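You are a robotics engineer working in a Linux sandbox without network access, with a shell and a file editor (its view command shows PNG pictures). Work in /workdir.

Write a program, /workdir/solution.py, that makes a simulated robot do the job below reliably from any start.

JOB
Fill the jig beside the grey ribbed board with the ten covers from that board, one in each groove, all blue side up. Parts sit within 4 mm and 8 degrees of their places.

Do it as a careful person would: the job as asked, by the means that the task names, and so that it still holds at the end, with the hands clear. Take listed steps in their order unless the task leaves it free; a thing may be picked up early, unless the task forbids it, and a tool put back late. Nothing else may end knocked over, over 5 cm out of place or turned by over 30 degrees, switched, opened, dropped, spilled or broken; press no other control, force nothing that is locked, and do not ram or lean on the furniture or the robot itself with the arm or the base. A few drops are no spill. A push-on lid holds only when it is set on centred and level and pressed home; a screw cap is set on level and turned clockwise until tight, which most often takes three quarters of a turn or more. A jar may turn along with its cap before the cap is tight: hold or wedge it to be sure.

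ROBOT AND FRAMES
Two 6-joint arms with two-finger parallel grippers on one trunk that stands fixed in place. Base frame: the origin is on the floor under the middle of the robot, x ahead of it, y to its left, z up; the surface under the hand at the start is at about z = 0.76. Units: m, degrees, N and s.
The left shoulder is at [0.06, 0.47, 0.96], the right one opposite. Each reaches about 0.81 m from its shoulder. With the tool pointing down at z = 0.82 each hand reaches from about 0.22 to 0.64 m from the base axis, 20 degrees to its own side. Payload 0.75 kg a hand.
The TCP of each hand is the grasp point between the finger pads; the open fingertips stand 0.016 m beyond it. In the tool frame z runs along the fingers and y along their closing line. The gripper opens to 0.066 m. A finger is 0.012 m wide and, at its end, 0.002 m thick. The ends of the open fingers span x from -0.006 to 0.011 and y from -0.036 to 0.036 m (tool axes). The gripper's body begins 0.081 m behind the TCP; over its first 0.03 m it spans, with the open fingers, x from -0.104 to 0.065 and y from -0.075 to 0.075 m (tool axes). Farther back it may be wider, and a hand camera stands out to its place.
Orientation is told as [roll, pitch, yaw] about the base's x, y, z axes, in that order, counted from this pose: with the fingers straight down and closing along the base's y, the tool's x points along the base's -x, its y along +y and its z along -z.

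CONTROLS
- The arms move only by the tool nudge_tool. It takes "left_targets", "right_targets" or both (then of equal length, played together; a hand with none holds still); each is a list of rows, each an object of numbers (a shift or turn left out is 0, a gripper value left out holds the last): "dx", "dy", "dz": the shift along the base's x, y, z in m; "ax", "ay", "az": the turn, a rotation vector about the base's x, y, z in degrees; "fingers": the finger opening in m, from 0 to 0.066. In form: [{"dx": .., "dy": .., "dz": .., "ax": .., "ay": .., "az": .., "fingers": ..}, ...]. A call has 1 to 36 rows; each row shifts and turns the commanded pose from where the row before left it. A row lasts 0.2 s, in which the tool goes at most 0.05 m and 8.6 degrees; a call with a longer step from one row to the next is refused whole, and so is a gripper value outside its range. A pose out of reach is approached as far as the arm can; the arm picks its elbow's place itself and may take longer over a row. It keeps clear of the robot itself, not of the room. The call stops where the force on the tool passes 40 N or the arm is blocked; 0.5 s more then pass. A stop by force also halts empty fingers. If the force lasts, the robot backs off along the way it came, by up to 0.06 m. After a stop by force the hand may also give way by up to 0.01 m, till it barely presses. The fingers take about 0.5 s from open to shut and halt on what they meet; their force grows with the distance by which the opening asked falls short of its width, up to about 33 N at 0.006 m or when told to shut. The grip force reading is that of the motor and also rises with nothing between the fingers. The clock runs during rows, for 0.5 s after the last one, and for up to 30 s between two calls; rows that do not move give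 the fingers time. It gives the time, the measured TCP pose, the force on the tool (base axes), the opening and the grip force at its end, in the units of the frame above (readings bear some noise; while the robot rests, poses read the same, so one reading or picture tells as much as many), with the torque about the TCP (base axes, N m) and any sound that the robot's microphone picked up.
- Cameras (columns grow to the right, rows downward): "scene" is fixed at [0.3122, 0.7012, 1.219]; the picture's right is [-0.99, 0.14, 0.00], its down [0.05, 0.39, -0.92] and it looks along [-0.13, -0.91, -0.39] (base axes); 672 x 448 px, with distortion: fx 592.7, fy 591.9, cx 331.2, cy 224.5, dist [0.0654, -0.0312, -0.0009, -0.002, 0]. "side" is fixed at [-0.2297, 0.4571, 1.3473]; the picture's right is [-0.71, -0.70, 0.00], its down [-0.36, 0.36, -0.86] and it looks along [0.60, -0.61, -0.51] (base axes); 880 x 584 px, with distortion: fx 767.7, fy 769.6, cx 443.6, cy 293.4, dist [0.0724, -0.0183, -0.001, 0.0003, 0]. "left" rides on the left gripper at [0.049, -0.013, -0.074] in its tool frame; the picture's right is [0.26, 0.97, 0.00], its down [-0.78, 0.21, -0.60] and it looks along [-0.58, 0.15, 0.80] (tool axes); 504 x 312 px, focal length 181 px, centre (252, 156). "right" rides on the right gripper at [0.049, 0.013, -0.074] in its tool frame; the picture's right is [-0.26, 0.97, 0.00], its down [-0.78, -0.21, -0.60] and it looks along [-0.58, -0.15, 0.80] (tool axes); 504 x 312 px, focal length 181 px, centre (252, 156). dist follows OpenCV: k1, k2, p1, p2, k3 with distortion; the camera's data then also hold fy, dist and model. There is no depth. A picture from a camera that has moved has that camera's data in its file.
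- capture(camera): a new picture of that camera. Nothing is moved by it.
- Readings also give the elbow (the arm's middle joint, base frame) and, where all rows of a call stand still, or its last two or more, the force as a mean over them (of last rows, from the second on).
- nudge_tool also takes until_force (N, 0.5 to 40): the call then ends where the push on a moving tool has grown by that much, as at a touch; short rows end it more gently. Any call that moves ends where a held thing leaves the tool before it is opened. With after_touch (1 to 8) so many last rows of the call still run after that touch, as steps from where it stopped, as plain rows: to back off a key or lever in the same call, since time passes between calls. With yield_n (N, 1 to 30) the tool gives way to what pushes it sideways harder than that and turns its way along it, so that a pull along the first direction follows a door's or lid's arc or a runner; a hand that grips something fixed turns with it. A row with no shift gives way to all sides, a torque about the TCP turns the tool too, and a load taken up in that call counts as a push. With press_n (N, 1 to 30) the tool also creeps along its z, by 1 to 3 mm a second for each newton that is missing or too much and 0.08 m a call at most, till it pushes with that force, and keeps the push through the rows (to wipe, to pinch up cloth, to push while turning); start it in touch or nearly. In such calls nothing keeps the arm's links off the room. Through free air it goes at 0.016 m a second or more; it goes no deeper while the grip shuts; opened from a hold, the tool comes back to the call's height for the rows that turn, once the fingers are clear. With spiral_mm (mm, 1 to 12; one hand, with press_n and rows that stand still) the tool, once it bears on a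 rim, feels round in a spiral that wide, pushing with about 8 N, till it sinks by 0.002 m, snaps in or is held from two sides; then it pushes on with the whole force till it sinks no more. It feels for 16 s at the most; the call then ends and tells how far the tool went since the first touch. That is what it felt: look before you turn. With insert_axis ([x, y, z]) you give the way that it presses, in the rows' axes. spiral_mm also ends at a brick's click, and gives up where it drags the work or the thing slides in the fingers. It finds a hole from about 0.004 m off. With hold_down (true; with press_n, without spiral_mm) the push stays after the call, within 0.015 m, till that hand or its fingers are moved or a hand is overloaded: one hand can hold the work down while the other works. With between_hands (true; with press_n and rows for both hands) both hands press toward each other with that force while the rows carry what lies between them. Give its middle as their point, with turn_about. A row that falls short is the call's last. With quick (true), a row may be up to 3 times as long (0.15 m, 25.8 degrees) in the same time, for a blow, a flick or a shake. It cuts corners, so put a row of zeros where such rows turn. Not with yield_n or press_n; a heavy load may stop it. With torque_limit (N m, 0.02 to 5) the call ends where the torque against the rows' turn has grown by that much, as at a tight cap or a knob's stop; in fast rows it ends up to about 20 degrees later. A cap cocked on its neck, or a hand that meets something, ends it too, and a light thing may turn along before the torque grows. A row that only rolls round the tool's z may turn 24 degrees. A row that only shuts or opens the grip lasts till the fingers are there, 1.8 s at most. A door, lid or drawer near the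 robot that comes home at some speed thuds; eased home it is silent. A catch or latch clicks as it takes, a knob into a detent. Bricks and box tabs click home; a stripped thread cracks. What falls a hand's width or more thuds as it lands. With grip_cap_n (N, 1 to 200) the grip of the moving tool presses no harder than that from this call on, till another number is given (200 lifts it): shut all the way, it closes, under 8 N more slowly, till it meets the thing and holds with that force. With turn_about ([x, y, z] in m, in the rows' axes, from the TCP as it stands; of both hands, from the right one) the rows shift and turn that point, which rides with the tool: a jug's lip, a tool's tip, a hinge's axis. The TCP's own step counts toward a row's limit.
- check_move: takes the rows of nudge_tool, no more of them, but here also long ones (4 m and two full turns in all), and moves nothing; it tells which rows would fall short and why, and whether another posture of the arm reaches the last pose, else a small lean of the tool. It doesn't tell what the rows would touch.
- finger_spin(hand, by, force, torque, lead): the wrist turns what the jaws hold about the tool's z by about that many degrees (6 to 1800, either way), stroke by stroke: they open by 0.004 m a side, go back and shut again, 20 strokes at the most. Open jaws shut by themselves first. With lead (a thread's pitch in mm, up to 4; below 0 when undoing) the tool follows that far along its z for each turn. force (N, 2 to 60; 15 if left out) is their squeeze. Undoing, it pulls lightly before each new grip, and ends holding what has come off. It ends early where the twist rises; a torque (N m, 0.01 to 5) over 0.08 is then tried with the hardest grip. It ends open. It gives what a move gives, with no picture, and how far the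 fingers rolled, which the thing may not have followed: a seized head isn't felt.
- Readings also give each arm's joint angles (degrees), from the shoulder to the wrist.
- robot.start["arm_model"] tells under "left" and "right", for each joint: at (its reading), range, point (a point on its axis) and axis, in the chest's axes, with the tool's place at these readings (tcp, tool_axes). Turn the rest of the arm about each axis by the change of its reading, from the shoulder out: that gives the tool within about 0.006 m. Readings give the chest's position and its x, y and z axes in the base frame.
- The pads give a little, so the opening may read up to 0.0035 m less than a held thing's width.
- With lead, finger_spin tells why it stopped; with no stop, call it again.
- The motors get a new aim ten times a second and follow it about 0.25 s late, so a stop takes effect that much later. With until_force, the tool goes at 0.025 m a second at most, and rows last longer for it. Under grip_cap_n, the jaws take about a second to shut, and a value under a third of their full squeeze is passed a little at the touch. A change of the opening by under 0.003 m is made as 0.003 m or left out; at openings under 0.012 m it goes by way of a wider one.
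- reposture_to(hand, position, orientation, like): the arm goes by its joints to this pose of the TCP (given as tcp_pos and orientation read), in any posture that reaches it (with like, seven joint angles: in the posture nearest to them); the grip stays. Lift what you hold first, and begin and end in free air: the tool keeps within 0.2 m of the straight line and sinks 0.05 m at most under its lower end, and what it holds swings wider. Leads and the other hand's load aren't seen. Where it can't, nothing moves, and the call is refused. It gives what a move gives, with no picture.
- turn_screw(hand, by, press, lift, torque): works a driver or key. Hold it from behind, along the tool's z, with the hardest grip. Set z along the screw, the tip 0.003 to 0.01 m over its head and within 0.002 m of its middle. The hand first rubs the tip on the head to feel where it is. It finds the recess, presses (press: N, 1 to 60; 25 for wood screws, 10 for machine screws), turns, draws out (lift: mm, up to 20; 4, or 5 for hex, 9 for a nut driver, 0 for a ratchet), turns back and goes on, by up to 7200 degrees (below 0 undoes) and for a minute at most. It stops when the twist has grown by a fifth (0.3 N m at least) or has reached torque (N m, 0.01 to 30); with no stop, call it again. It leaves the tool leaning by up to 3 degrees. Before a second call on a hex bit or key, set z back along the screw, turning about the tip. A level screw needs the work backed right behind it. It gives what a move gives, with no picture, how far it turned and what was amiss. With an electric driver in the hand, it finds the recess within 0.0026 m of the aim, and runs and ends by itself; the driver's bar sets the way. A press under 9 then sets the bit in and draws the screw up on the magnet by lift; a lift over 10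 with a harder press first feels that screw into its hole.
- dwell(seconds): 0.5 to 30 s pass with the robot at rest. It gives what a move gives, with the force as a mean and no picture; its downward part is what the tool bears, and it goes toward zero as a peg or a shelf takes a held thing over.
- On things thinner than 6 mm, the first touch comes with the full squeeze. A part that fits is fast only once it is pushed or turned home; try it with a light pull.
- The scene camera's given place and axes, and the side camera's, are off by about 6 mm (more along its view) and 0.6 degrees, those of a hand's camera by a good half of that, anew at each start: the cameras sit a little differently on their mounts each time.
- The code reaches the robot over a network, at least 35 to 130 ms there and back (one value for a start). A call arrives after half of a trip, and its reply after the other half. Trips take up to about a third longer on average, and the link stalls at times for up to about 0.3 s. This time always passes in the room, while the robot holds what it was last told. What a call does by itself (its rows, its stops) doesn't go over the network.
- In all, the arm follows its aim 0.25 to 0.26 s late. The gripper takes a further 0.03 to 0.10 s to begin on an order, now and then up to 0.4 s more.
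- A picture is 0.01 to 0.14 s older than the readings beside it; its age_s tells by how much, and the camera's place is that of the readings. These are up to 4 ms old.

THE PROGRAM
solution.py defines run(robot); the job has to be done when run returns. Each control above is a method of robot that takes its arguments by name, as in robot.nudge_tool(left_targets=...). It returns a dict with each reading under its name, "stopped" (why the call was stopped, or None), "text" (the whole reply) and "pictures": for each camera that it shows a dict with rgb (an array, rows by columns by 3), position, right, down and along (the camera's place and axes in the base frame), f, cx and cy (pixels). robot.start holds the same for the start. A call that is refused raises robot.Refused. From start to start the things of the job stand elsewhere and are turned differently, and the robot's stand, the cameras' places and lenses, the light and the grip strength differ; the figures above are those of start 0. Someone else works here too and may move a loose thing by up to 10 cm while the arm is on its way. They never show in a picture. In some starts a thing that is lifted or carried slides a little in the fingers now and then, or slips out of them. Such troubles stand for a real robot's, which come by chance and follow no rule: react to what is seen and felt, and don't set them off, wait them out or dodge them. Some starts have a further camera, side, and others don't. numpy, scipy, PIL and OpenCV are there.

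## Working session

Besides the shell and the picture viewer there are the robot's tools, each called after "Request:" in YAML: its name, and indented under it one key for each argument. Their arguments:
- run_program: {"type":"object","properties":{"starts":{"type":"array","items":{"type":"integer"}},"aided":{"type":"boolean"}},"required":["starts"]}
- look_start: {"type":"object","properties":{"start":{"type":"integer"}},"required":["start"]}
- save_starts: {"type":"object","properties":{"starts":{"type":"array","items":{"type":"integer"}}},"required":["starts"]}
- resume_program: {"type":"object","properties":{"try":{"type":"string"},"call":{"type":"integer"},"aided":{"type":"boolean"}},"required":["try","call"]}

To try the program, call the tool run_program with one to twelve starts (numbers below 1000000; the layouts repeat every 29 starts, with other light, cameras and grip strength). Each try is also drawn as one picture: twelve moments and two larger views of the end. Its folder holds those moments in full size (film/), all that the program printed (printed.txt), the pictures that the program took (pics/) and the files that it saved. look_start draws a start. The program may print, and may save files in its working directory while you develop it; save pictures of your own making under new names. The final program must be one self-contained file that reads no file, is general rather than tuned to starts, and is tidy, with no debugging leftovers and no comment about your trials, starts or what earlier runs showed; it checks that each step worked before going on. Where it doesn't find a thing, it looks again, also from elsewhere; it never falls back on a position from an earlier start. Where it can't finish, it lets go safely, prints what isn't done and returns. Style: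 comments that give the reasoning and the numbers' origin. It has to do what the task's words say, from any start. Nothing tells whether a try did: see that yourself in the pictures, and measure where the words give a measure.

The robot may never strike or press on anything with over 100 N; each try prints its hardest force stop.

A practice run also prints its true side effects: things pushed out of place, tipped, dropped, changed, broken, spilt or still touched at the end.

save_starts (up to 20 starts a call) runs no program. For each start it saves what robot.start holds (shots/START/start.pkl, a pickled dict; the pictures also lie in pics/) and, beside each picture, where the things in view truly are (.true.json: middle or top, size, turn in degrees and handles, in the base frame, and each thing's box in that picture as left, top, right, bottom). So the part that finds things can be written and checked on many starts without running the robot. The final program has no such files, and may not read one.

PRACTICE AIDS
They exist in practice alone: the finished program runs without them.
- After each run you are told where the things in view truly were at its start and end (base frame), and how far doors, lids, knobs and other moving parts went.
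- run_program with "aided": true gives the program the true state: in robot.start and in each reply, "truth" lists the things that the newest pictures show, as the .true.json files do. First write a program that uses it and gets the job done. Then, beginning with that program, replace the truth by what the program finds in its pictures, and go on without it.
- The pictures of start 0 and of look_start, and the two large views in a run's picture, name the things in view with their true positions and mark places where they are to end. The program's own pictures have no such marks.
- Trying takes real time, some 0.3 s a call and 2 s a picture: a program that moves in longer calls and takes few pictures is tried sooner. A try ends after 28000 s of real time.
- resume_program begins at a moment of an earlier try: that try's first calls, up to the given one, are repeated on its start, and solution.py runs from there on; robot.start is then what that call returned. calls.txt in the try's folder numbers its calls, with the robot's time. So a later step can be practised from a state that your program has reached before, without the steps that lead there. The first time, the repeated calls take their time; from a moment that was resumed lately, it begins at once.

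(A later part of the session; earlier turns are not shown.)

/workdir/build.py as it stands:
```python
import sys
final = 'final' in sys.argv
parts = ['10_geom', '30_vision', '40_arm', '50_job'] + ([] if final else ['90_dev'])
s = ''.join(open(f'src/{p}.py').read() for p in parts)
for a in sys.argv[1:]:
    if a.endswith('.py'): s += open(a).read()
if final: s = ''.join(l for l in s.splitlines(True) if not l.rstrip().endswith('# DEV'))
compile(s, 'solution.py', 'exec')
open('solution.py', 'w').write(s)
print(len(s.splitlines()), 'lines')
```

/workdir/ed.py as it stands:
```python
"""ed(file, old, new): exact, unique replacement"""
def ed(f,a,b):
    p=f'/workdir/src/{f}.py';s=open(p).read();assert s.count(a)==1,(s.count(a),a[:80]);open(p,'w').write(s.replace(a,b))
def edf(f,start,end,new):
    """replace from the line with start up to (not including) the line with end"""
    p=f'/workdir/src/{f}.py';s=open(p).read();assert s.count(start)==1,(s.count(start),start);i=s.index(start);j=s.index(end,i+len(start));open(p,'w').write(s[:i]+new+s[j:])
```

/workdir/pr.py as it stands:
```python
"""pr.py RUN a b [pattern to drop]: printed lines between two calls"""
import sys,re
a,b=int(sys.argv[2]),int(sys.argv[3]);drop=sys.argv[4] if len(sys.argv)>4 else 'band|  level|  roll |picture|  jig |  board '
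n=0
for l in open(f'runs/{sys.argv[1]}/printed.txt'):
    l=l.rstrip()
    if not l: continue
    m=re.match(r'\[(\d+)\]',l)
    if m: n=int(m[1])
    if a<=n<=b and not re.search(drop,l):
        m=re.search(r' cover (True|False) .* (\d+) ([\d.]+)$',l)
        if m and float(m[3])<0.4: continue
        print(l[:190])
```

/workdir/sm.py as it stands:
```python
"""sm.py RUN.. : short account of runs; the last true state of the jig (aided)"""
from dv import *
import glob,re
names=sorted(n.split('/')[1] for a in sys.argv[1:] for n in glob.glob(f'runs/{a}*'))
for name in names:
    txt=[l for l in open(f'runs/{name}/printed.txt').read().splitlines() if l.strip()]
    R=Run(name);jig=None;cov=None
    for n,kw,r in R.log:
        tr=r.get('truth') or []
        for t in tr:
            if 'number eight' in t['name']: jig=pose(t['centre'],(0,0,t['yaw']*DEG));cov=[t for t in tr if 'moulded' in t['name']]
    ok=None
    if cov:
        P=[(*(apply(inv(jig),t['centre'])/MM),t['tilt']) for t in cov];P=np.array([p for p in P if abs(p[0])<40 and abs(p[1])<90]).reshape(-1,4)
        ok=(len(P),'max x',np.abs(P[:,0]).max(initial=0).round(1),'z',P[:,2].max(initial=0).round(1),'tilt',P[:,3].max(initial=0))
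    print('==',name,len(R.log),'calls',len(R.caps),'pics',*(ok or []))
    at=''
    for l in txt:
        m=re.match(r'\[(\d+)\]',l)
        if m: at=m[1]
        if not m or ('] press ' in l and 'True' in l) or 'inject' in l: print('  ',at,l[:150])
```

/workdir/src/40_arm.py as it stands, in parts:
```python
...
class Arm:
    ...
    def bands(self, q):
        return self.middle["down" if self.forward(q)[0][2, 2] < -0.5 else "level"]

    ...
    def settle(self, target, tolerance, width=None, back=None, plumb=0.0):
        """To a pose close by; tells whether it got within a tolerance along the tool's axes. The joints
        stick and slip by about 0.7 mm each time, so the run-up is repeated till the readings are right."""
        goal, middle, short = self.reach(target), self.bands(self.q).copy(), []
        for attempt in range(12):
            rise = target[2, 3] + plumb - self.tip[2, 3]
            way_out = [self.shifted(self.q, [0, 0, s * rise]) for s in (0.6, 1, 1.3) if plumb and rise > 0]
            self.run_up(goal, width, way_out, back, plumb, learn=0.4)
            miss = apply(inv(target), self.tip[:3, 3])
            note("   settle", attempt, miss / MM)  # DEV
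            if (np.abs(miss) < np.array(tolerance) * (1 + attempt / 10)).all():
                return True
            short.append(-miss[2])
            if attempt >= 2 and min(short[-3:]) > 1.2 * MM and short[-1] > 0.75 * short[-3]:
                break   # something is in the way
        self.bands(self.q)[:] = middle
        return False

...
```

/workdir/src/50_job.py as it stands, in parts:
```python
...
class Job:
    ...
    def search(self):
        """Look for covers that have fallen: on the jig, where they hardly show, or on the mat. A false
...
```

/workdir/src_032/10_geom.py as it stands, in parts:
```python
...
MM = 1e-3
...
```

```bash
cd /workdir && cat src/30_vision.py
```

```text
# ---------------------------------------------------------------------------
# Shapes. Sizes were measured on the parts; each frame lies on the part's top,
# with x along the covers, the grooves or the board's rows.
# ---------------------------------------------------------------------------

TABLE = 0.76
BOARD_TOP = TABLE + 11 * MM
JIG_TOP = TABLE + 16 * MM
BOARD_HALF = np.array([75, 100]) * MM
JIG_HALF = np.array([36, 84]) * MM
COVER_HALF = np.array([30.3, 6.55]) * MM  # without the small nub at one end
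COVER_THICK = 5 * MM                      # widest at the rim, which is on the blue side
ROWS = np.array([-38, 38]) * MM           # midway between the board's two pairs of ribs
SLOTS = np.arange(-2, 3) * 39 * MM
GROOVES = (np.arange(10) - 4.5) * 14.8 * MM
SEAT = 2 * MM                             # a seated cover stands this far proud of the jig
ROLL_AXIS = 4.3 * MM                      # from a cover's face up to the centre of its belly's curve


def edge(a, b, step):
    """Rows of point and direction along a straight edge, given in mm."""
    a, b = np.array(a, float), np.array(b, float)
    count = int(np.linalg.norm(b - a) / step) + 2
    return np.c_[np.linspace(a, b, count) * MM, np.tile(unit(b - a), (count, 1))]


# kind: a key of EDGES; points: for each place on the outline, one point per level.
Shape = namedtuple("Shape", "kind points directions")


def outline(kind, half, levels=((0, 0),)):
    """A counter-clockwise outline from one half of it, at levels of (height, inset) in mm.

    With several levels it stands for the silhouette of a solid."""
    rows = np.vstack(half)
    rows = np.vstack([rows, rows * [-1, -1, 1, -1, -1, 1]])
    inward = np.cross([0, 0, 1], rows[:, 3:])
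    points = [rows[:, :3] + (inset * inward + [0, 0, z]) * MM for z, inset in levels]
    return Shape(kind, np.stack(points, 1), rows[:, 3:])


def half_cover():
    length, radius = COVER_HALF / MM
    a = np.radians([-70, -55, -40, -28, 28, 40, 55, 70])   # the nub may hide the very end
    arc = np.c_[(length - radius + radius * np.cos(a)) * MM, radius * np.sin(a) * MM, 0 * a,
                -np.sin(a), np.cos(a), 0 * a]
    return [edge((radius - length, -radius, 0), (length - radius, -radius, 0), 2.5), arc]


HALF_JIG = [edge((36, -79, 0), (36, 79, 0), 2.5), edge((31, 84, 0), (24, 84, 0), 1.5),
            edge((17, 76, 0), (-17, 76, 0), 2), edge((-24, 84, 0), (-31, 84, 0), 1.5)]
JIG_FACE = outline("jig face", HALF_JIG)
JIG_SOLID = outline("jig solid", HALF_JIG, [(0, 0), (-16, 0)])
# The board's thin base plate, leaving out where the four ribs end.
BOARD_PLATE = outline("board", [edge((75, -97, 0), (75, 97, 0), 3)]
                      + [edge((a, 100, 0), (b, 100, 0), 2.5)
                         for a, b in ((73, 64), (50, 26), (12, -12), (-26, -50), (-64, -73))],
                      [(-8, 0), (-11, 0)])
BLUE_FACE = outline("blue", half_cover(), [(0, 0.25)])
ORANGE_HULL = outline("orange", half_cover(), [(0, 0), (2.3, 0), (3.8, 1), (4.9, 3)])


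# A piece of what is fitted: its pose on the whole, and how far (x, y, z, roll, pitch, yaw) it may be from there.
Part = namedtuple("Part", "shape place slack", defaults=(np.eye(4), np.zeros(6)))


def seated_part(groove):
    """A cover in its groove, in the jig's frame. It has 2 mm of play lengthwise, and it can roll
    about the centre of its belly's curve, which lies above its face."""
    return Part(outline("blue", half_cover(), [(-ROLL_AXIS / MM, 0.25)]), shift(0, GROOVES[groove], SEAT + ROLL_AXIS),
                np.array([2 * MM, 0.15 * MM, 0.1 * MM, 5 * DEG, 0.2 * DEG, 0.3 * DEG]))


def resting_part(place, blue):
    """A cover that lies level on the board's ribs."""
    return Part(BLUE_FACE if blue else ORANGE_HULL, place,
                np.array([3 * MM, 3 * MM, 0.15 * MM, 1 * DEG, 0.3 * DEG, 4 * DEG]))


def finger_edges(width):
    """The sharp edges of both fingertips that a hand's own camera sees, in the tip frame."""
    rows = []
    for side in (1, -1):
        y = side * (width / MM / 2 + 0.1)
        near, far = np.array([5.2, y, 0]), np.array([-4.3, y, 0])
        back = near + [0, 1.9 * side, 0]
        outer, inner = np.array([0.21, 0.42 * side, -1]), np.array([-0.35, 0.09 * side, -1])
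        for ends in ((back + 20 * outer, back + 2 * outer), (0.8 * near + 0.2 * far, 0.2 * near + 0.8 * far),
                     (far + 2 * inner, far + 20 * inner)):
            rows.append(edge(*ends[::side], 1.3))
    rows = np.vstack(rows)
    return Shape("finger", rows[:, None, :3], rows[:, 3:])


def finger_corners(width, side, heights=(0, 60)):
    """Corners of a wedge that holds one finger, so many mm from its end, in the tip frame."""
    y = width / MM / 2
    return np.array([[x, side * (y + out), -h] for h in heights
                     for x in (5.2 + 0.21 * h, -4.3 - 0.35 * h) for out in (0, 2 + 0.45 * h)]) * MM


# ---------------------------------------------------------------------------
# Seeing
# ---------------------------------------------------------------------------

def greenness(c):
    return (c[..., 1] - c[..., 0]) / (c[..., 1] + 10)


def white_balance(rgb):
    """Gains that make the commonest light near-grey on the mat (board, glare, scale) grey.

    None is below 1, so that what is burnt out stays white."""
    rgb = cv2.blur(rgb.astype(np.float32), (3, 3))
    mat = (greenness(rgb) > 0.45) & (rgb[..., 1] > 0.8 * rgb[..., 2]) & (rgb[..., 1] > 70)
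    if mat.sum() < 500:
        return np.ones(3)
    bench = cv2.fillConvexPoly(np.zeros(mat.shape, np.uint8), cv2.convexHull(cv2.findNonZero(mat.astype(np.uint8))), 1)
    logs = np.log(rgb[(bench > 0) & (rgb.min(-1) > 0.7 * np.median(rgb[mat][:, 1])) & (rgb.max(-1) < 245)])
    tints, tint = logs - logs.mean(1, keepdims=True), np.zeros(3)
    for radius in (0.35, 0.2, 0.1, 0.1):
        close = tints[np.abs(tints - tint).max(1) < radius]
        if len(close) > 100:
            tint = np.median(close, 0)
    return np.exp(tint.max() - tint)


# count: outline points that fit; share: of those in view; doubt: what is left of the spread;
# parts: the same for each part, with its pose counted from its place.
Fit = namedtuple("Fit", "pose count share doubt parts")


class Picture:
    """A hand camera's picture, with the camera's pose and a class for each pixel."""

    def __init__(self, shot, tip, mount, gain, width, doubt=(0, 0)):
        rgb = np.minimum(shot["rgb"] * gain, 255).astype(np.float32)
        self.rgb, self.blurred = (cv2.GaussianBlur(rgb, (0, 0), sigma) for sigma in (0.6, 1.8))
        self.focal, self.centre = shot["f"], np.array([shot["cx"], shot["cy"]]) - 0.5
        self.tip, self.mount = tip, mount
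        self.doubt = doubt   # in the height and the tilt of the hand
        self.raw = shot["rgb"]

        # Colour differences over brightness hardly change with the exposure. A blue face in
        # glare is as pale as the mat in glare, so both pass here and the outline decides later.
        red, green, blue = np.moveaxis(self.rgb, -1, 0)
        top = self.rgb.max(-1)
        cyan, blueness = (green - red) / (top + 10), (blue - green) / (top + 10)
        mat = (cyan > 0.3) & (blueness < -0.05)
        level = np.median(green[mat]) if mat.sum() > 500 else 130.0
        is_blue = (cyan > 0.055) & (((blueness > 0.05) & (cyan > 0.15) & (blue > 0.6 * level))
                                   | ((blueness > -0.075) & (blue > min(1.3 * level, 225))))
        is_orange = (red - blue > 0.12 * top + 10) & (cyan < 0.02)
        # Broad dark patches are the robot's own parts; narrow ones are only shadows.
        dark = (top < 0.7 * level) & (np.ptp(self.rgb, axis=-1) < 0.22 * level)
        dark = cv2.morphologyEx(dark.astype(np.uint8), cv2.MORPH_OPEN, np.ones((7, 7), np.uint8))
        self.known = known = 1 - cv2.dilate(dark, np.ones((3, 3), np.uint8)).astype(np.float32)
        self.classes = np.dstack([known, known * (mat & ~is_blue), known * is_blue, known * is_orange])
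        self.clear = np.ones_like(known)
        for side in (1, -1):
            self.hide(apply(tip, finger_corners(width, side)))

    def hide(self, corners):
        """Leave out what lies behind a convex body."""
        hull = cv2.convexHull(np.round(self.project(corners)).astype(np.int32))
        covered = cv2.fillConvexPoly(np.zeros(self.clear.shape, np.uint8), hull, 1)
        covered = cv2.dilate(covered, np.ones((3, 3), np.uint8))
        for image in (self.clear, self.known, self.classes):
            image[covered > 0] = 0

    @property
    def camera(self):
        return self.tip @ self.mount

    def project(self, points):
        X = apply(inv(self.camera), points)
        return X[..., :2] / np.maximum(X[..., 2:], MM) * self.focal + self.centre

    @staticmethod
    def sample(image, pixels, how=cv2.INTER_LINEAR):
        pixels = pixels.astype(np.float32)
        return cv2.remap(image, pixels[..., 0], pixels[..., 1], how)

    def from_above(self, T, half, step):
        """The classes (known, mat, blue, orange) on a grid in T's plane, and the grid."""
        x, y = np.meshgrid(*[np.arange(-round(h / step), round(h / step) + 1) * step for h in half])
        grid = apply(T, np.dstack([x, y, 0 * x]))
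        return np.moveaxis(self.sample(self.classes, self.project(grid)), -1, 0), grid

    def shares(self, T, half):
        """How much of a rectangle is seen, and how much of that is mat, blue and orange."""
        seen, *rest = self.from_above(T, half, min(half) / 4)[0].mean((1, 2))
        return (seen, *(share / max(seen, 1e-3) for share in rest))

    def spread(self, across, yaw, height=0.0, tilt=0.0):
        """How far a thing may seem to be from where it is expected, with the doubt in the hand's pose."""
        height, tilt = np.hypot(self.doubt, [height, tilt])
        return np.array([across, across, height, tilt, tilt, yaw])

    def along_ray(self, T, z):
        """T, slid along the line of sight to height z."""
        ray = T[:3, 3] - self.camera[:3, 3]
        return shift(*(ray * (z - T[2, 3]) / ray[2])) @ T

    def edges(self, T, shape, reach):
        """Search across an outline at pose T, so many pixels each way, for the picture's edges.

        Gives its points for which one is found, their normals, the edges' pixels, and how many are in view."""
        weights, accept, over_dark = EDGES[shape.kind]
        mask = np.ones_like(self.clear) if shape.kind == "finger" else self.clear if over_dark else self.known
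        index = np.arange(len(shape.points))
        pixels = self.project(apply(T, shape.points))
        along = unit(self.project(apply(T, shape.points[:, 0] + 1e-4 * shape.directions)) - pixels[:, 0])
        normals = np.c_[-along[:, 1], along[:, 0]]
        outermost = np.einsum("nkd,nd->nk", pixels, normals).argmax(1)
        points, pixels = shape.points[index, outermost], pixels[index, outermost]

        # A wide search goes by broad edges, so as not to be caught by highlights.
        image, step = (self.blurred, 1.0) if reach > 8 else (self.rgb, 0.5)
        steps = np.arange(-reach / step - 4, reach / step + 4.1) * step
        across = pixels[:, None] + normals[:, None] * steps[:, None]
        colours, free = self.sample(image, across, cv2.INTER_CUBIC), self.sample(mask, across) > 0.99
        drop = (colours[:, 3:-5] - colours[:, 5:-3]) @ weights
        free = free[:, :-8] & free[:, 8:]
        allowed = free & accept(colours[:, 1:-7], colours[:, 7:-1])
        steps = steps[4:-4]
        best = np.argmax(drop * allowed * (1 - 0.4 * (steps / reach) ** 2), 1)
        peak = best.clip(1, len(steps) - 2)
        before, at, after = (drop[index, peak + k] for k in (-1, 0, 1))
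        offset = steps[peak] + step * (0.5 * (before - after) / np.minimum(before - 2 * at + after, -1e-6)).clip(-1, 1)
        found = (best == peak) & allowed[index, peak] & (at > 7)
        in_view = free[:, len(steps) // 2] | found
        self.us = getattr(self, "us", []) + [pixels]  # DEV
        return points[found], normals[found], (pixels + normals * offset[:, None])[found], in_view

    def fit(self, expected, parts, spread, reaches, start=None, pivot=(0, 0, 0)):
        """Move a pose, and the parts within their slack, until their outlines lie on the picture's edges.

        spread: how far (x, y, z, roll, pitch, yaw about the pivot) the pose may be from expected.
        reaches: how many pixels to search across the outlines, round by round."""
        # The unknowns, six to a row: the whole's offset, each part's, and for each kind of edge
        # the part of a pixel by which blur and overexposure move it outward.
        prior = np.array([spread, *(part.slack for part in parts), np.full(len(EDGES), 0.25)])
        unknowns = np.zeros_like(prior)
        home, from_pivot = expected @ shift(*pivot), inv(shift(*pivot))
        if start is not None:
            unknowns[0] = gap(np.eye(4), inv(home) @ start @ shift(*pivot))

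        def poses():
            whole, *offsets = (pose(row[:3], row[3:]) for row in unknowns[:-1])
            return home @ whole, [home @ whole @ from_pivot @ part.place @ T for part, T in zip(parts, offsets)]

        camera = self.camera
        for reach in reaches:
            self.us = []  # DEV
            found = [self.edges(T, part.shape, reach) for part, T in zip(parts, poses()[1])]
            points, normals, targets, in_view = zip(*found)
            owner = np.repeat(np.arange(len(parts)), [len(own) for own in points])
            kind = np.array([list(EDGES).index(part.shape.kind) for part in parts])[owner]
            normals, targets, rows = np.vstack(normals), np.vstack(targets), np.arange(len(owner))
            for _ in range(3):
                whole, placed = poses()
                world = np.vstack([apply(T, own) for T, own in zip(placed, points)])
                X = apply(inv(camera), world)
                depth = np.maximum(X[:, 2:], MM)
                miss = np.sum((X[:, :2] / depth * self.focal + self.centre - targets) * normals, 1) + unknowns[-1, kind]
                slope = np.c_[normals, -np.sum(normals * X[:, :2] / depth, 1)] * self.focal / depth @ camera[:3, :3].T
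                J = np.zeros((len(rows), *prior.shape))
                for row, T in ((0, np.broadcast_to(whole, (len(rows), 4, 4))), (1 + owner, np.array(placed)[owner])):
                    lever = np.stack([slope, np.cross(world - T[:, :3, 3], slope)], 1)
                    J[rows, row] = (lever @ T[:, :3, :3]).reshape(-1, 6)
                J[rows, -1, kind] = 1
                J = (J * prior).reshape(len(rows), prior.size)
                weight = 0.25 / (max(0.12 * reach, 0.3) ** 2 + miss ** 2)   # Cauchy; neighbours err alike, hence 0.25
                covariance = inv(J.T @ (J * weight[:, None]) + np.eye(prior.size))
                step = covariance @ (J.T @ (weight * miss) + (unknowns / np.maximum(prior, 1e-9)).ravel())
                unknowns -= step.reshape(prior.shape) * prior
        doubts = np.sqrt(np.diag(covariance)).reshape(prior.shape) * prior
        counts = np.bincount(owner[np.abs(miss) < 0.7], minlength=len(parts))
        seen = np.array([own.sum() for own in in_view])
        self.debug = dict(u=np.vstack(self.us), tgt=targets, r=miss, grow=unknowns[-1])  # DEV
        each = [Fit(pose(row[:3], row[3:]), count, count / max(total, 1), doubt, ())
                for row, count, total, doubt in zip(unknowns[1:], counts, seen, doubts[1:])]
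        return Fit(poses()[0] @ from_pivot, counts.sum(), counts.sum() / max(seen.sum(), 1), doubts[0], each)


# For each kind of edge: the mix of red, green and blue that drops across it, a test of the
# colours just inside and outside, and whether it still counts against a dark background.
EDGES = {
    "finger": ([-0.3, -0.6, -0.1], lambda a, b: a.mean(-1) < 120, True),
    "board": ([1, 0, 0], lambda a, b: (greenness(a) < 0.25) & (greenness(b) > 0.3)
              & (a[..., 0] < 1.3 * a[..., 2]), False),
    "jig solid": ([1, -1, 0], lambda a, b: (greenness(a) < 0.1) & (greenness(b) > -0.05)
                  & (b[..., 2] < b[..., 1] + 10), False),
    "jig face": ([1, 0, 0], lambda a, b: a[..., 0] > a[..., 2], False),
    "blue": ([-0.5, 0, 1], lambda a, b: (a[..., 2] > a[..., 0]) & (a[..., 2] > 0.88 * a[..., 1]), True),
    "orange": ([0.7, 0, -0.7], lambda a, b: a[..., 0] > 1.15 * a[..., 2], True),
}


def calibrate_mount(shot, mount, gain, width):
    """The camera's pose in the tip frame, from the fingertips in its own picture.

    The mounts are off by up to 10 mm but turned by only about 0.3 degrees."""
    picture = Picture(shot, np.eye(4), mount, gain, width)
    spread = [4 * MM, 4 * MM, 5 * MM] + [0.25 * DEG] * 3
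    fits = [picture.fit(np.eye(4), [Part(finger_edges(width))], spread, (8, 5, 3, 2, 2), shift(x * MM, y * MM))
            for x in (-4, 0, 4) for y in (-3, 0, 3)]
    return inv(max(fits, key=lambda fit: fit.count).pose) @ mount


def matches(inside, around, grid, half, border, angles, least, count):
    """Level poses, best first, where a rectangle and the border round it gather most evidence."""
    step = np.linalg.norm(grid[0, 1] - grid[0, 0])
    radius = int(np.linalg.norm(half + border) / step) + 1
    x, y = np.meshgrid(*[np.arange(-radius, radius + 1) * step] * 2)
    scores = []
    for angle in angles:
        u, v = x * np.cos(angle) + y * np.sin(angle), y * np.cos(angle) - x * np.sin(angle)
        beyond = np.maximum(np.abs(u) - half[0], np.abs(v) - half[1])
        body = np.clip(0.5 - beyond / step, 0, 1)
        ring = np.clip(0.5 - (beyond - border) / step, 0, 1) - body
        scores.append(sum(cv2.filter2D(evidence, -1, kernel / kernel.sum(), borderType=cv2.BORDER_CONSTANT)
                          for evidence, kernel in ((inside, body), (around, ring))))
    scores, found = np.array(scores), []
    while len(found) < count and scores.max() > least:
        turn, *at = np.unravel_index(scores.argmax(), scores.shape)
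        T = pose(grid[tuple(at)], (0, 0, angles[turn]))
        found.append(T)
        near = (np.abs(apply(inv(T), grid)[..., :2]) < 1.5 * half).all(-1)
        alike = np.abs(np.sin(angles - angles[turn])) < 0.7
        scores[alike[:, None, None] & near] = -np.inf
    return found


def fit_top(picture, T, rough, parts):
    """The fit of a board or a jig that lies within about 15 mm of a level pose: first by its rough parts."""
    spread, pivot = picture.spread(20 * MM, 6 * DEG), apply(inv(T), picture.tip[:3, 3])
    reach = min(15 * MM * picture.focal / (picture.camera[2, 3] - T[2, 3]), 24)
    near = picture.fit(T, rough, spread, np.ceil(reach * np.array([1, 0.6, 0.3, 0.15])), pivot=pivot)
    return picture.fit(T, parts, spread, (4, 3, 2, 2), near.pose, pivot)


def find_boards(picture, around, radius, swing, covers):
    """Fits of boards within a radius of a pose and turned from it by at most swing degrees.

    From close by little of the outline is in view; the covers on the board then give the scale."""
    (known, mat, _, orange), grid = picture.from_above(shift(*around[:2, 3], TABLE + 4 * MM),
                                                       np.full(2, radius + 0.13), 3 * MM)
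    starts = matches(known - 4 * mat - orange, mat - 0.4 * (known - mat - orange), grid, BOARD_HALF, 15 * MM,
                     heading(around) + np.arange(-swing, swing, 3) * DEG, 0.15, 3)
    parts, found = [Part(BOARD_PLATE), *covers], []
    for T in starts + [around]:
        fit = fit_top(picture, flat(T, BOARD_TOP), [Part(part.shape, part.place) for part in parts], parts)
        seen, mat, blue, orange = picture.shares(fit.pose @ shift(z=-8 * MM), BOARD_HALF - 5 * MM)
        # Ten covers take up 30 % of a board. Less of its outline will do if it is just where it was.
        grey = seen > 0.15 and mat < 0.08 and orange < 0.3 and blue + orange < 0.55
        unmoved = np.linalg.norm(fit.pose[:2, 3] - around[:2, 3]) < 12 * MM
        if grey and fit.share > 0.6 and fit.count >= (32 if unmoved else 50):
            found.append(fit)
    return found


def find_jigs(picture, around, radius, swing, covers):
    """The same for jigs. Their ends may be hidden and their grooves are all alike, hence the extra starts."""
    (known, mat, blue, orange), grid = picture.from_above(shift(*around[:2, 3], JIG_TOP - 4 * MM),
                                                          np.full(2, radius + 0.11), 2.5 * MM)
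    grey = known - mat - blue - orange
    starts = matches(orange + 0.7 * blue - 3 * mat - 0.6 * grey, 0.7 * mat - orange, grid, JIG_HALF, 12 * MM,
                     heading(around) + np.arange(-swing, swing, 3) * DEG, 0.25, 4)
    found = []
    for T in starts + [T @ shift(y=y * MM) for T in starts[:1] + [around] for y in (-10, 10)] + [around]:
        fit = fit_top(picture, flat(T, JIG_TOP), [Part(JIG_SOLID)], [Part(JIG_FACE), *covers])
        _, mat, blue, orange = picture.shares(fit.pose, JIG_HALF - [2 * MM, 9 * MM])
        # In overexposed pictures much of the jig is white, and then the outline has to be all the surer.
        coloured = blue + orange > (0.2 if fit.count >= 80 and fit.share > 0.78 else 0.5)
        if fit.count >= 40 and fit.share > 0.68 and mat < 0.08 and coloured:
            found.append(fit)
    return found


def fit_roll(picture, jig, groove):
    """How far the cover in a groove is rolled, and the doubt in that; None if its outline isn't there."""
    part = seated_part(groove)
    home, spread = jig @ part.place, [2 * MM, 0.25 * MM, 0.3 * MM, 15 * DEG, 1 * DEG, 1 * DEG]
    fits = [picture.fit(home, [Part(part.shape)], spread, (3, 2, 2), home @ spin(x=a * DEG)) for a in (0, -22, 22)]
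    fit = max(fits, key=lambda fit: fit.count + 3 * (fit is fits[0]))
    off = gap(np.eye(4), inv(home) @ fit.pose)
    note("    roll", groove, off / np.repeat([MM, DEG], 3), round(fit.doubt[3] / DEG, 1), fit.count, round(fit.share, 2))  # DEV
    inside = (np.abs(off[[0, 1, 5]]) < [3.5 * MM, 1 * MM, 2 * DEG]).all()
    return (off[3], fit.doubt[3]) if inside and fit.count >= 16 and fit.share > 0.6 else None


def fit_cover(picture, expected, blue, spread, start=None, pivot=(0, 0, 0)):
    return picture.fit(expected, [Part(BLUE_FACE if blue else ORANGE_HULL)], spread, (6, 4, 2, 2), start, pivot)


def spot_covers(picture, plane, half, blue, swing=90):
    """Rough poses of covers of one colour in a rectangle of a plane."""
    (known, _, is_blue, is_orange), grid = picture.from_above(plane, half + COVER_HALF[0], 1.5 * MM)
    colour = is_blue if blue else is_orange
    found = matches(colour - 0.3 * (known - colour), -colour, apply(inv(plane), grid),
                    COVER_HALF - MM, 5 * MM, np.arange(-swing, swing, 6) * DEG, 0.25, 16)
    return [plane @ T for T in found]


def redder(picture, jig, grid):
    """How much redder than the jig the orange is at each point of a grid on it, and whether the point is seen.

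    The jig is orange too, but at the same green a cover's red is 1.5 times the jig's, which counts as about 1
    here. The cameras flatten bright tones about like tanh, and that is undone first. Where red is burnt out,
    a cover is still pinker than the jig, by 10 levels of blue."""
    red, green, blue = np.moveaxis(cv2.GaussianBlur(picture.raw.astype(np.float32), (0, 0), 0.8), -1, 0)
    white = max(np.percentile(red, 99.9), 225) + 3
    red = 4 * np.log(np.arctanh((red / white).clip(0.01, 0.995) ** 2.2)) + 0.06 * blue
    layers = np.dstack([red, green / 255, cv2.erode(picture.classes[..., 3], np.ones((3, 3))), picture.known])
    own = picture.sample(layers, picture.project(picture.from_above(jig, JIG_HALF, MM)[1]))
    own = own[own[..., 2] > 0.99]
    curve, weight = np.zeros(3), np.ones(len(own))
    for _ in range(6 if len(own) > 100 else 0):   # a median curve, which a cover among the points doesn't bend
        curve = np.polyfit(own[:, 1], own[:, 0], 2, w=weight)
        weight = (np.abs(own[:, 0] - np.polyval(curve, own[:, 1])) + 0.1) ** -0.5
    pixels = picture.project(apply(jig, grid + [0, 0, 1.5 * MM]))
    red, green, _, known = np.moveaxis(picture.sample(layers, pixels), -1, 0)
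    orange = picture.sample(picture.classes[..., 3], pixels)
    return orange * (red - np.polyval(curve, green)).clip(-1, 1.5) - 0.5 * (known - orange), known


def seams(picture, jig, grid, filled):
    """At the height of a blue cover on top of the seated ones: for each point of a grid, whether it is
    no blue face, whether it is one though none is due, the reverse, and whether the point is seen.

    The 2 mm seams between seated covers are darker in blue than what is beside them; highlights aren't."""
    points = apply(jig, grid + [0, 0, SEAT + COVER_THICK])
    pixels, disc = picture.project(points), cv2.getStructuringElement(cv2.MORPH_ELLIPSE, (9, 9))
    blue = picture.sample(picture.rgb[..., 2].copy(), pixels)
    known, _, is_blue, _ = np.moveaxis(picture.sample(picture.classes, pixels), -1, 0)
    dip = 1 - blue / np.maximum(cv2.morphologyEx(blue, cv2.MORPH_CLOSE, disc), 1)
    seam = np.maximum(((dip - 0.03) / 0.15).clip(0, 1), 1 - cv2.morphologyEx(is_blue, cv2.MORPH_CLOSE, disc))
    rays = points - picture.camera[:3, 3]
    x, y, _ = np.moveaxis(apply(inv(jig), points - rays / rays[..., 2:] * COVER_THICK), -1, 0)
    off_axis = np.hypot((np.abs(x) - 25 * MM).clip(0), np.abs(y[..., None] - GROOVES[filled]).min(-1, initial=1))
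    due = (0.75 + (off_axis - COVER_HALF[1]) / MM).clip(0, 1)
    known = cv2.erode(known, np.ones((3, 3)))
    return known * seam, known * due * (1 - seam), known * seam * (1 - due), known


def spot_on_jig(views, blue, filled, least, place=np.eye(4), half=JIG_HALF, swing=90):
    """Poses, best first and in the jig's frame, of covers that lie on it within a rectangle round a place.

    Neither orange on the jig nor blue on seated covers has an outline to fit.
    views: pictures, each with the jig's pose in it."""
    step = 0.7 * MM if blue or swing < 45 else 1.5 * MM
    x, y = np.meshgrid(*[np.arange(-h, h, step) for h in half + COVER_HALF[0]])
    grid = apply(place, np.dstack([x, y, 0 * x]))
    *sums, seen = np.sum([seams(*view, grid, filled) if blue else redder(*view, grid) for view in views], 0)
    means = (sums / np.maximum(seen, 1)).astype(np.float32)
    if blue:
        seam, hidden, new = means
        evidence = np.minimum(hidden, 0.5) - 2 * seam, 0.5 * (new - hidden)
        body, border = COVER_HALF - [2.2 * MM, 0.7 * MM], 2 * MM
    else:
        evidence, body, border = (means[0], -means[0].clip(0)), COVER_HALF - 0.5 * MM, 4 * MM
    angles = np.arange(-swing, swing + 1, 2 if swing < 45 else 3 if blue else 5) * DEG
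    found = matches(*evidence, np.dstack([x, y, 0 * x]), body, border, angles, least, 5)
    return [place @ shift(z=blue * (SEAT + COVER_THICK)) @ T for T in found if (np.abs(T[:2, 3]) < half).all()]
```

```bash
cd /workdir && ls runs | tail -20 && python3 sm.py 032_start64 | head -30; grep -n "^ *9[0-2][0-9]\b" runs/032_start64/calls.txt | head -40
```

```text
026_start8
027_start14
028_start12
028_start16
028_start20
028_start3
029_start14
029_start16
029_start42
030_start4
030_start42
031_start60
032_start61
032_start62
032_start63
032_start64
032_start65
032_start66
032_start67
032_start68
== 032_start64 1839 calls 431 pics 9 max x 2.0 z 8.0 tilt 0.0
   74 Setback: the left hand has lost its cover.
   123 Setback: the left hand has lost its cover.
   172 Setback: a cover isn't where it was.
   215 Setback: a cover isn't where it was.
   273 Setback: the fingers don't close on a cover.
   349 Setback: the left hand has lost its cover.
   448 Setback: the fingers don't close on a cover.
   545 Setback: the left hand has lost its cover.
   585 Setback: the fingers don't close on a cover.
   832 Setback: the fingers don't close on a cover.
   873 Setback: the fingers don't close on a cover.
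   902 Setback: the fingers don't close on a cover.
   932 Setback: the fingers don't close on a cover.
   974 Setback: the fingers don't close on a cover.
   1003 Setback: the fingers don't close on a cover.
   1033 Setback: the fingers don't close on a cover.
   1075 Setback: the fingers don't close on a cover.
   1104 Setback: the fingers don't close on a cover.
   1134 Setback: the fingers don't close on a cover.
   1176 Setback: the fingers don't close on a cover.
   1205 Setback: the fingers don't close on a cover.
   1235 Setback: the fingers don't close on a cover.
   1277 Setback: the fingers don't close on a cover.
   1306 Setback: the fingers don't close on a cover.
   1335 Setback: the fingers don't close on a cover.
   1377 Setback: the fingers don't close on a cover.
   1406 Setback: the fingers don't close on a cover.
   1435 Setback: the fingers don't close on a cover.
   1476 Setback: the fingers don't close on a cover.
900:900 2377.7 s nudge_tool
901:901 2380.9 s nudge_tool
902:902 2384.1 s nudge_tool
903:903 2385.3 s nudge_tool
904:904 2387.1 s nudge_tool
905:905 2388.2 s dwell
906:906 2389.0 s reposture_to
907:907 2389.8 s reposture_to
908:908 2391.0 s nudge_tool
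909:909 2392.6 s nudge_tool
910:910 2400.4 s nudge_tool
911:911 2401.4 s nudge_tool
912:912 2407.6 s nudge_tool
913:913 2407.7 s capture
914:914 2412.3 s nudge_tool
915:915 2412.4 s capture
916:916 2417.0 s nudge_tool
917:917 2417.1 s capture
918:918 2421.8 s nudge_tool
919:919 2427.2 s nudge_tool
920:920 2427.3 s capture
921:921 2435.8 s nudge_tool
922:922 2435.9 s capture
923:923 2439.4 s nudge_tool
924:924 2442.6 s nudge_tool
925:925 2445.8 s nudge_tool
926:926 2447.0 s nudge_tool
927:927 2448.6 s nudge_tool
928:928 2452.2 s nudge_tool
929:929 2452.3 s capture
```

```bash
cd /workdir && echo "NAME='032_start64'" > x20.py && python3 build.py xr.py x20.py && python3 pr.py 032_start64 895 935 'band|roll|picture' | head -70
```

```text
1809 lines
[895]    settle 2 [-0.   4.8 -6.5]
[895]   shut 0.0187 [-0.   4.8 -6.5]
[899]    level 90 1.0 turn [-0.1  0. ] rise 0.1 tilt [ 2.4 -2.3] lift -1.7 doubt [0.4 0.3]
[899]   board [371.8  85.1 771. ] -88.8
[899]     cover False [382.6 120.7 763.1] -168 58 1.0
[899]   away [-0.2 -0.6 -0.2 -0.1 -0.  -0.1]
[900]    settle 0 [-0.3  5.4 -7.9]
[901]    settle 1 [-0.   6.2 -8. ]
[902]    settle 2 [ 1.9  4.5 -7.9]
[902]   shut 0.0186 [ 1.9  4.5 -6.7]
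Setback: the fingers don't close on a cover.
[913]    level 162 0.96 turn [0.1 0.1] rise -0.4 tilt [2.  1.8] lift -0.7 doubt [0.5 0.6]
[913]   jig [ 315.5 -114.5  776. ] -47.5
[915]    level 606 0.98 turn [ 0.2 -0. ] rise 0.1 tilt [2.1 1.8] lift -0.6 doubt [0.2 0.3]
[915]   jig [ 313.3 -112.   776. ] -47.1
[917]    level 639 0.97 turn [-0.3 -0.2] rise 0.2 tilt [1.8 1.6] lift -0.3 doubt [0.2 0.2]
[917]   jig [ 317.8 -116.2  776. ] -47.3
[920]    level 191 0.9 turn [ 0.4 -0.5] rise -0.3 tilt [ 2.8 -2.8] lift -2.0 doubt [1.4 0.5]
[920]   board [366.2  85.5 771. ] -90.4
[920]     cover False [378.3 120.4 763. ] -170 58 1.0
[920]  stock 1 9 []
[920] choose left False [378.3 120.4 763. ] -170 lean 0 effort 227
[922]    level 89 1.0 turn [-0.5  0.5] rise 0.1 tilt [ 2.3 -2.3] lift -2.0 doubt [0.5 0.4]
[922]   board [372.2  85.1 771. ] -88.8
[922]     cover False [383.1 120.7 763.1] -168 58 1.0
[922]   away [-5.1  0.2 -1.  -0.4  0.5 -1.2]
[923]    settle 0 [ 1.6  3.7 -6.4]
[924]    settle 1 [-0.6  4.9 -6.5]
[925]    settle 2 [ 0.2  4.4 -6.5]
[925]   shut 0.0191 [ 0.2  4.4 -6.5]
[929]    level 89 1.0 turn [-0.  0.] rise 0.1 tilt [ 2.3 -2.3] lift -1.9 doubt [0.4 0.3]
[929]   board [372.3  85.1 771. ] -88.8
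[929]     cover False [383.2 120.8 763. ] -168 58 1.0
[929]   away [-0.6 -0.7 -0.6 -0.1  0.1 -0. ]
[930]    settle 0 [ 0.6  5.4 -7.9]
[931]    settle 1 [ 0.6  6.2 -7.8]
[932]    settle 2 [-0.2  5.  -7.6]
[932]   shut 0.0193 [-0.2  5.  -6.4]
Setback: the fingers don't close on a cover.
```

Request:
resume_program:
  try: "032_start64"
  call: 909
  aided: true

```text
start 64: the program ran to its end; ended at 2861 s after 192 calls; force stops 0; side effects: none; picture: runs/033_start64/film.png
truly, at the start (base frame, m): grooved jig number eight middle [0.315, -0.113, 0.768], turned -51.0 degrees; moulded cover middle [0.293, 0.115, 0.773], turned -86.0 degrees; moulded cover middle [0.293, 0.041, 0.773], turned -85.0 degrees; moulded cover middle [0.332, 0.116, 0.773], turned -91.0 degrees; moulded cover middle [0.333, 0.04, 0.773], turned -88.0 degrees; moulded cover middle [0.371, 0.119, 0.773], turned -88.0 degrees; moulded cover middle [0.372, 0.039, 0.773], turned -84.0 degrees; moulded cover middle [0.41, 0.119, 0.773], turned -90.0 degrees; moulded cover middle [0.411, 0.04, 0.773], turned -83.0 degrees; moulded cover middle [0.449, 0.117, 0.773], turned -95.0 degrees; moulded cover middle [0.45, 0.04, 0.773], turned -94.0 degrees; press lever middle [0.609, -0.22, 1.078], turned to -0.0 degrees (shut 0.0, open 80.0); ribbed board middle [0.371, 0.079, 0.765], turned -89.0 degrees; press ram middle [0.62, -0.18, 0.875], slid to 0.0 (shut 0.0, open 0.028); hand roller middle [0.51, 0.062, 0.772], turned -90.0 degrees; roller wheel middle [0.51, 0.0, 0.775], turned to 0.4 degrees (shut 0.0, open 360.0)
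truly, at the end (base frame, m): grooved jig number eight middle [0.315, -0.114, 0.768], turned -52.0 degrees; moulded cover middle [0.368, -0.073, 0.776], turned -51.0 degrees; moulded cover middle [0.264, -0.156, 0.776], turned -52.0 degrees; moulded cover middle [0.321, -0.109, 0.776], turned 128.0 degrees; moulded cover middle [0.309, -0.119, 0.776], turned -52.0 degrees; moulded cover middle [0.357, -0.083, 0.776], turned -52.0 degrees; moulded cover middle [0.275, -0.146, 0.776], turned -52.0 degrees; moulded cover middle [0.344, -0.091, 0.776], turned -52.0 degrees; moulded cover middle [0.286, -0.136, 0.776], turned -52.0 degrees; moulded cover middle [0.299, -0.128, 0.776], turned -51.0 degrees; moulded cover middle [0.333, -0.101, 0.776], turned -51.0 degrees; plastic cover middle [0.499, 0.444, 0.776], turned -94.0 degrees; plastic cover middle [0.513, 0.442, 0.776], turned -94.0 degrees; plastic cover middle [0.498, 0.28, 0.776], turned -90.0 degrees; press lever middle [0.609, -0.22, 1.078], turned to -0.0 degrees (shut 0.0, open 80.0); plastic cover middle [0.528, 0.441, 0.776], turned -94.0 degrees
truly, parts that move: press lever turns from 0 (shut) to 80 (open) degrees: -0 at the start, -0 to -0 on the way, -0 at the end; press ram slides from 0 (shut) to 28 (open) mm: 0 at the start, 0 to 0 on the way, 0 at the end; roller wheel turns from 0 (shut) to 360 (open) degrees: 0.4 at the start, 0.4 to 0.4 on the way, 0.4 at the end; clear key slides from 0 (shut) to 2 (open) mm: -0 at the start, -0 to -0 on the way, -0 at the end; plus-one key slides from 0 (shut) to 2 (open) mm: -0 at the start, -0 to -0 on the way, -0 at the end
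```

```bash
cd /workdir && python3 pr.py 033_start64 0 200 'band|roll|picture|level' | head -90
```

```text
[7]   jig [ 315.7 -114.8  776. ] -47.5
[9]   jig [ 313.1 -112.   776. ] -47.1
[11]   jig [ 318. -116.  776.] -47.4
[14]   board [366.1  87.  771. ] -90.5
[14]     cover False [378.5 121.7 763. ] -169 58 1.0
[14]  stock 1 9 []
[14] choose left False [378.5 121.7 763. ] -169 lean 0 effort 107
[16]   board [372.3  85.1 771. ] -88.8
[16]     cover False [383.1 120.6 763.1] -168 58 1.0
[16]   away [-5.6  0.2 -3.3 -0.4  0.5 -1.1]
[17]    settle 0 [ 1.  -0.7 -1.3]
[18]    settle 1 [ 0.6 -1.5 -0.7]
[19]    settle 2 [ 0.1  0.5 -6.4]
[20]    settle 3 [ 0.6  1.4 -6.2]
[21]    settle 4 [-0.2  2.5 -6.4]
[21]   shut 0.018 [-0.2  2.5 -6.4]
[25]   board [372.2  85.9 771. ] -88.6
[25]     cover False [382.6 121.6 763.1] -168 58 1.0
[25]   away [ 1.2  0.5 -1.  -0.   0.3 -0.3]
[26]    settle 0 [ 0.4 -0.6 -3.1]
[27]    settle 1 [ 0.9 -0.3 -2.1]
[28]    settle 2 [ 0.1  0.8 -3.8]
[29]   shut 0.0095 [ 1.5  2.1 -2.9]
Setback: the left hand has lost its cover.
[38]   jig [ 315.8 -114.3  776. ] -47.6
[40]   jig [ 313.2 -111.9  776. ] -47.2
[42]   jig [ 318.  -116.2  776. ] -47.3
[45]   board [366.5  86.5 771. ] -90.1
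[45]     cover False [378.8 121.1 762.9] -170 58 1.0
[45]  stock 1 9 []
[45] choose left False [378.8 121.1 762.9] -170 lean 0 effort 137
[47]   board [372.5  85.9 771. ] -88.5
[47]     cover False [383.4 121.2 763.1] -169 58 1.0
[47]   away [-4.2 -1.1 -0.7 -0.7  0.5 -1.2]
[48]    settle 0 [ 0.2 -0.4  0.2]
[49]   shut 0.0124 [ 0.2 -0.3  0.1]
[51]    held [-0.   0.  -0.  -0.1  0.3  0.2] tip in cover [-12.2   0.    0.2] 24 1.0 [0.5 0.1 1.  1.  1.  0.3]
[51] turn over left
[54]    held [ 0.2 -0.3 -0.   0.  -0.4  0.2] tip in cover [-12.4   0.4   0.4] 25 0.96 [0.5 0.1 1.  1.  1.1 0.3]
[57]    settle 0 [-1.2  2.2 -1.8]
[58]   face [34.6  6.8  8.9 -0.9  2.9 -2.4] 54 0.93 [1.2 0.1 2.9 2.8 2.2 0.3]
[59]    settle 0 [-0.2  1.4 -0.5]
[60]   face [ 1.6 -0.5 -2.5 -0.7  2.7 -0. ] 46 0.79 [0.2 0.2 1.3 2.8 1.6 0.3]
[61]    settle 0 [-0.3  1.6 -0.1]
[62]    settle 1 [-0.7 -1.1  0.3]
Setback: the right arm fell short: stopped in row 1 (left hand): the held thing left the tool; the commanded pose is now the measured one.
Setback: the left hand has lost its cover.
[80]   jig [ 315.1 -114.3  776. ] -47.6
[82]   jig [ 313.2 -111.7  776. ] -47.2
[84]   jig [ 318.  -116.1  776. ] -47.4
[87]   board [367.  86. 771.] -90.1
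[87]     cover True [408.3   7.1 770.7] -69 58 1.0
[87]  stock 1 9 []
[87] choose right True [408.3   7.1 770.7] -69 lean 0 effort 14
[90]   board [367.5  90.4 771. ] -86.4
[92]   board [366.3  82.2 771. ] -86.1
[92]     cover True [414.2   5.5 770.4] -65 57 0.98
[92]   away [-0.2  8.6  0.2  0.2  0.6 -0.2]
[93]    settle 0 [0.  0.7 1.5]
[94]   felt 3.0 -0.7960049844216721
[97]   board [366.2  82.1 771. ] -86.1
[97]     cover True [413.7   5.3 770.7] -65 57 0.98
[97]   away [ 1.5  0.4 -0.7  0.3 -0.4 -0.5]
[98]    settle 0 [-2.  -3.1  2.2]
[99]    settle 1 [-0.1  0.4  0.6]
[100]   shut 0.0124 [-0.3 -0.9  0.6]
[102]    held [-0.6  0.1  0.2 -0.   0.  -0. ] tip in cover [ 9.9 -0.1 -4.1] 35 1.0 [0.2 0.2 0.8 1.  1.3 0.4]
[102] fill right 7 0
[104]    held [-0.4  0.3 -1.3  0.1 -3.8  0. ] tip in cover [ 9.5 -0.3 -3.3] 24 0.67 [0.2 0.2 0.8 1.  1.7 0.4]
[104]   jig [ 317.9 -116.1  776. ] -47.3
[104]   miss [-0.9  2.1 26.3  1.2 -3.6 -0.1] fall 7.3
[105]    settle 0 [0.1 0.4 0.7]
[106]    settle 1 [-0.6  0.  -0.4]
[107]    held [-0.8  0.3  0.5 -0.   0.5 -0.1] tip in cover [10.1 -0.3 -4.3] 35 1.0 [0.2 0.2 0.7 1.  1.3 0.4]
[107]   jig [ 317.  -116.4  776. ] -47.2
[107]   miss [ 0.3  0.9  2.2 -0.1  4.3 -0.1] fall 8.1
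[108]    settle 0 [0.8 0.1 0.1]
[109]    held [-0.8  0.4  0.4 -0.   0.4 -0.1] tip in cover [10.1 -0.4 -4.2] 34 0.97 [0.2 0.2 0.8 1.  1.4 0.4]
[109]   jig [ 317.6 -116.   776. ] -47.3
[109]   miss [-0.9 -0.5 -0.7  0.1 -0.4  0.2] fall 7.9
[112]   jig [ 317.6 -115.8  776. ] -47.4
[112] press 0 False
[114]   jig [ 312.5 -109.9  776. ] -47.1
[116]   jig [ 312.5 -109.5  776. ] -47.0
[117]    settle 0 [-0.8  0.3 -0.5]
[118]   pressed [-0.6 -0.5 -0.5] 7.0
[119] press 1 False
[121]   jig [ 313.7 -110.5  776. ] -47.0
[123]   jig [ 313.4 -110.5  776. ] -46.9
[124]    settle 0 [-0.2 -0.7  0.1]
```

```bash
cd /workdir && cat > m40.py <<'E'
import re,sys,glob
import numpy as np
for pat in sys.argv[1:]:
    first=[];n=[];blocked=0
    for f in glob.glob(f'runs/{pat}/printed.txt'):
        L=[l for l in open(f) if ' settle ' in l or ' shut ' in l or 'miss' in l or 'pressed' in l or 'face' in l]
        seq=[]
        for l in L:
            m=re.search(r'settle (\d+) \[(.*)\]',l)
            if m:
                v=np.array(m.group(2).split(),float)
                if m.group(1)=='0': seq=[v]
                else: seq.append(v)
            elif ' shut ' in l and seq:
                if abs(seq[-1][2])<1.5: first.append(seq[0]); n.append(len(seq))
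                else: blocked+=1
                seq=[]
            else: seq=[]
    first=np.array(first)
    print(pat,len(n),'blocked',blocked,'mean n',np.mean(n),np.bincount(n),'first sd',first.std(0),'mean',first.mean(0),'max',np.abs(first).max(0), 'z<-3',(first[:,2]<-3).sum())
E
python3 m40.py '032*' '033*'; python3 pr.py 032_start66 150 175 'band|roll|picture|level' | head -50;  python3 sm.py 032_start66 | head -40
```

```text
032* 137 blocked 75 mean n 2.2262773722627736 [ 0 59 32 21 14  6  4  0  0  1] first sd [0.89846217 0.76456222 1.01634309] mean [0.14087591 0.10656934 0.12773723] max [2.9 2.2 4. ] z<-3 1
033* 2 blocked 2 mean n 1.5 [0 1 1] first sd [1.1  1.35 1.  ] mean [-0.9  -1.75  1.2 ] max [2.  3.1 2.2] z<-3 0
[158]   jig [ 341.2 -142.2  776. ] 73.5
[158]     cover True [261.2 -99.1 775.1] 102 47 0.81
[160]   jig [ 342.8 -143.5  776. ] 73.2
[163]   jig [ 337.8 -144.7  776. ] 73.2
[166]   board [333.8  26.4 771. ] 83.7
[166]     cover True [299.3  68.6 776. ] 82 58 1.0
[166]     cover True [337.8  66.  776. ] 85 58 1.0
[166]     cover True [414.2  55.3 775.9] 78 58 1.0
[166]     cover False [290.8  -7.9 771. ] 85 45 1.0
[166]     cover False [374.3 -35.7 771. ] 87 57 0.98
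[166]     cover False [376.9  61.7 771. ] 82 58 1.0
[166]     cover False [374.8  62.8 775.8] 82 58 1.0
[166]     cover False [372.2 -33.  776. ] 86 58 1.0
[166]  stock 7 3 [(True, array([261., -99., 775.]))]
[166] choose right True [261.2 -99.1 775.1] -78 lean 0 effort -495
[170]   jig [ 331.3 -144.6  776. ] 74.0
[170]     cover True [ 245.7 -102.2  765.2] -89 55 0.98
[170]   away [ 22.  -41.8  24.4 -20.4  -3.2  10.2]
[172]     cover True [ 250.3 -103.4  774. ] -89 25 0.62
Setback: a cover isn't where it was.
== 032_start66 1099 calls 280 pics 10 max x 2.6 z 8.0 tilt 0.0
   23 Setback: the cover has rolled on edge in the right hand.
   97 Setback: the right hand has lost its cover.
   149 Setback: the right hand has lost its cover.
   172 Setback: a cover isn't where it was.
   195 Setback: a cover isn't where it was.
   223 Setback: a cover isn't where it was.
   246 Setback: a cover isn't where it was.
   263 Setback: a pose is out of the left arm's reach.
   285 Setback: a cover isn't where it was.
   303 Setback: a pose is out of the left arm's reach.
   343 Setback: the hand doesn't get above the cover.
   375 Setback: the fingers don't close on a cover.
   418 Setback: a cover may not lie level in its groove.
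   433 [433] press 3 True
   529 Setback: the right hand has lost its cover.
   546 [546] press 6 True
   581 Setback: the fingers don't close on a cover.
   617 Setback: the fingers don't close on a cover.
   762 Setback: the fingers don't close on a cover.
   803 Setback: the right hand has lost its cover.
   826 Setback: the right arm fell short: stopped in row 1 (right hand): the held thing left the tool; the commanded pose is now the measured one.
   946 Setback: the right hand has lost its cover.
   1098 All ten covers lie in the jig, blue side up.
   1098 cpu 127.26668971
```

```bash
cd /workdir && cat > e1.py <<'E'
from ed import *
ed('40_arm', """            short.append(-miss[2])
            if attempt >= 2""", """            short.append(-miss[2])
            if short[-1] > 4.5 * MM:   # friction alone leaves it 4 mm short at the most, so there is nothing to learn
                self.bands(self.q)[:] = middle
            if attempt >= 2""")
E
python3 e1.py && echo "NAME='032_start66'" > x20.py && python3 build.py xr.py x20.py; sed -n 145,156p runs/032_start66/calls.txt
```

```text
1811 lines
145 366.3 s nudge_tool
146 369.8 s nudge_tool
147 371.8 s nudge_tool
148 373.4 s nudge_tool
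149 373.4 s capture
150 377.5 s nudge_tool
151 378.6 s dwell
152 379.4 s reposture_to
153 380.3 s reposture_to
154 381.7 s nudge_tool
155 383.3 s nudge_tool
156 391.2 s nudge_tool
```

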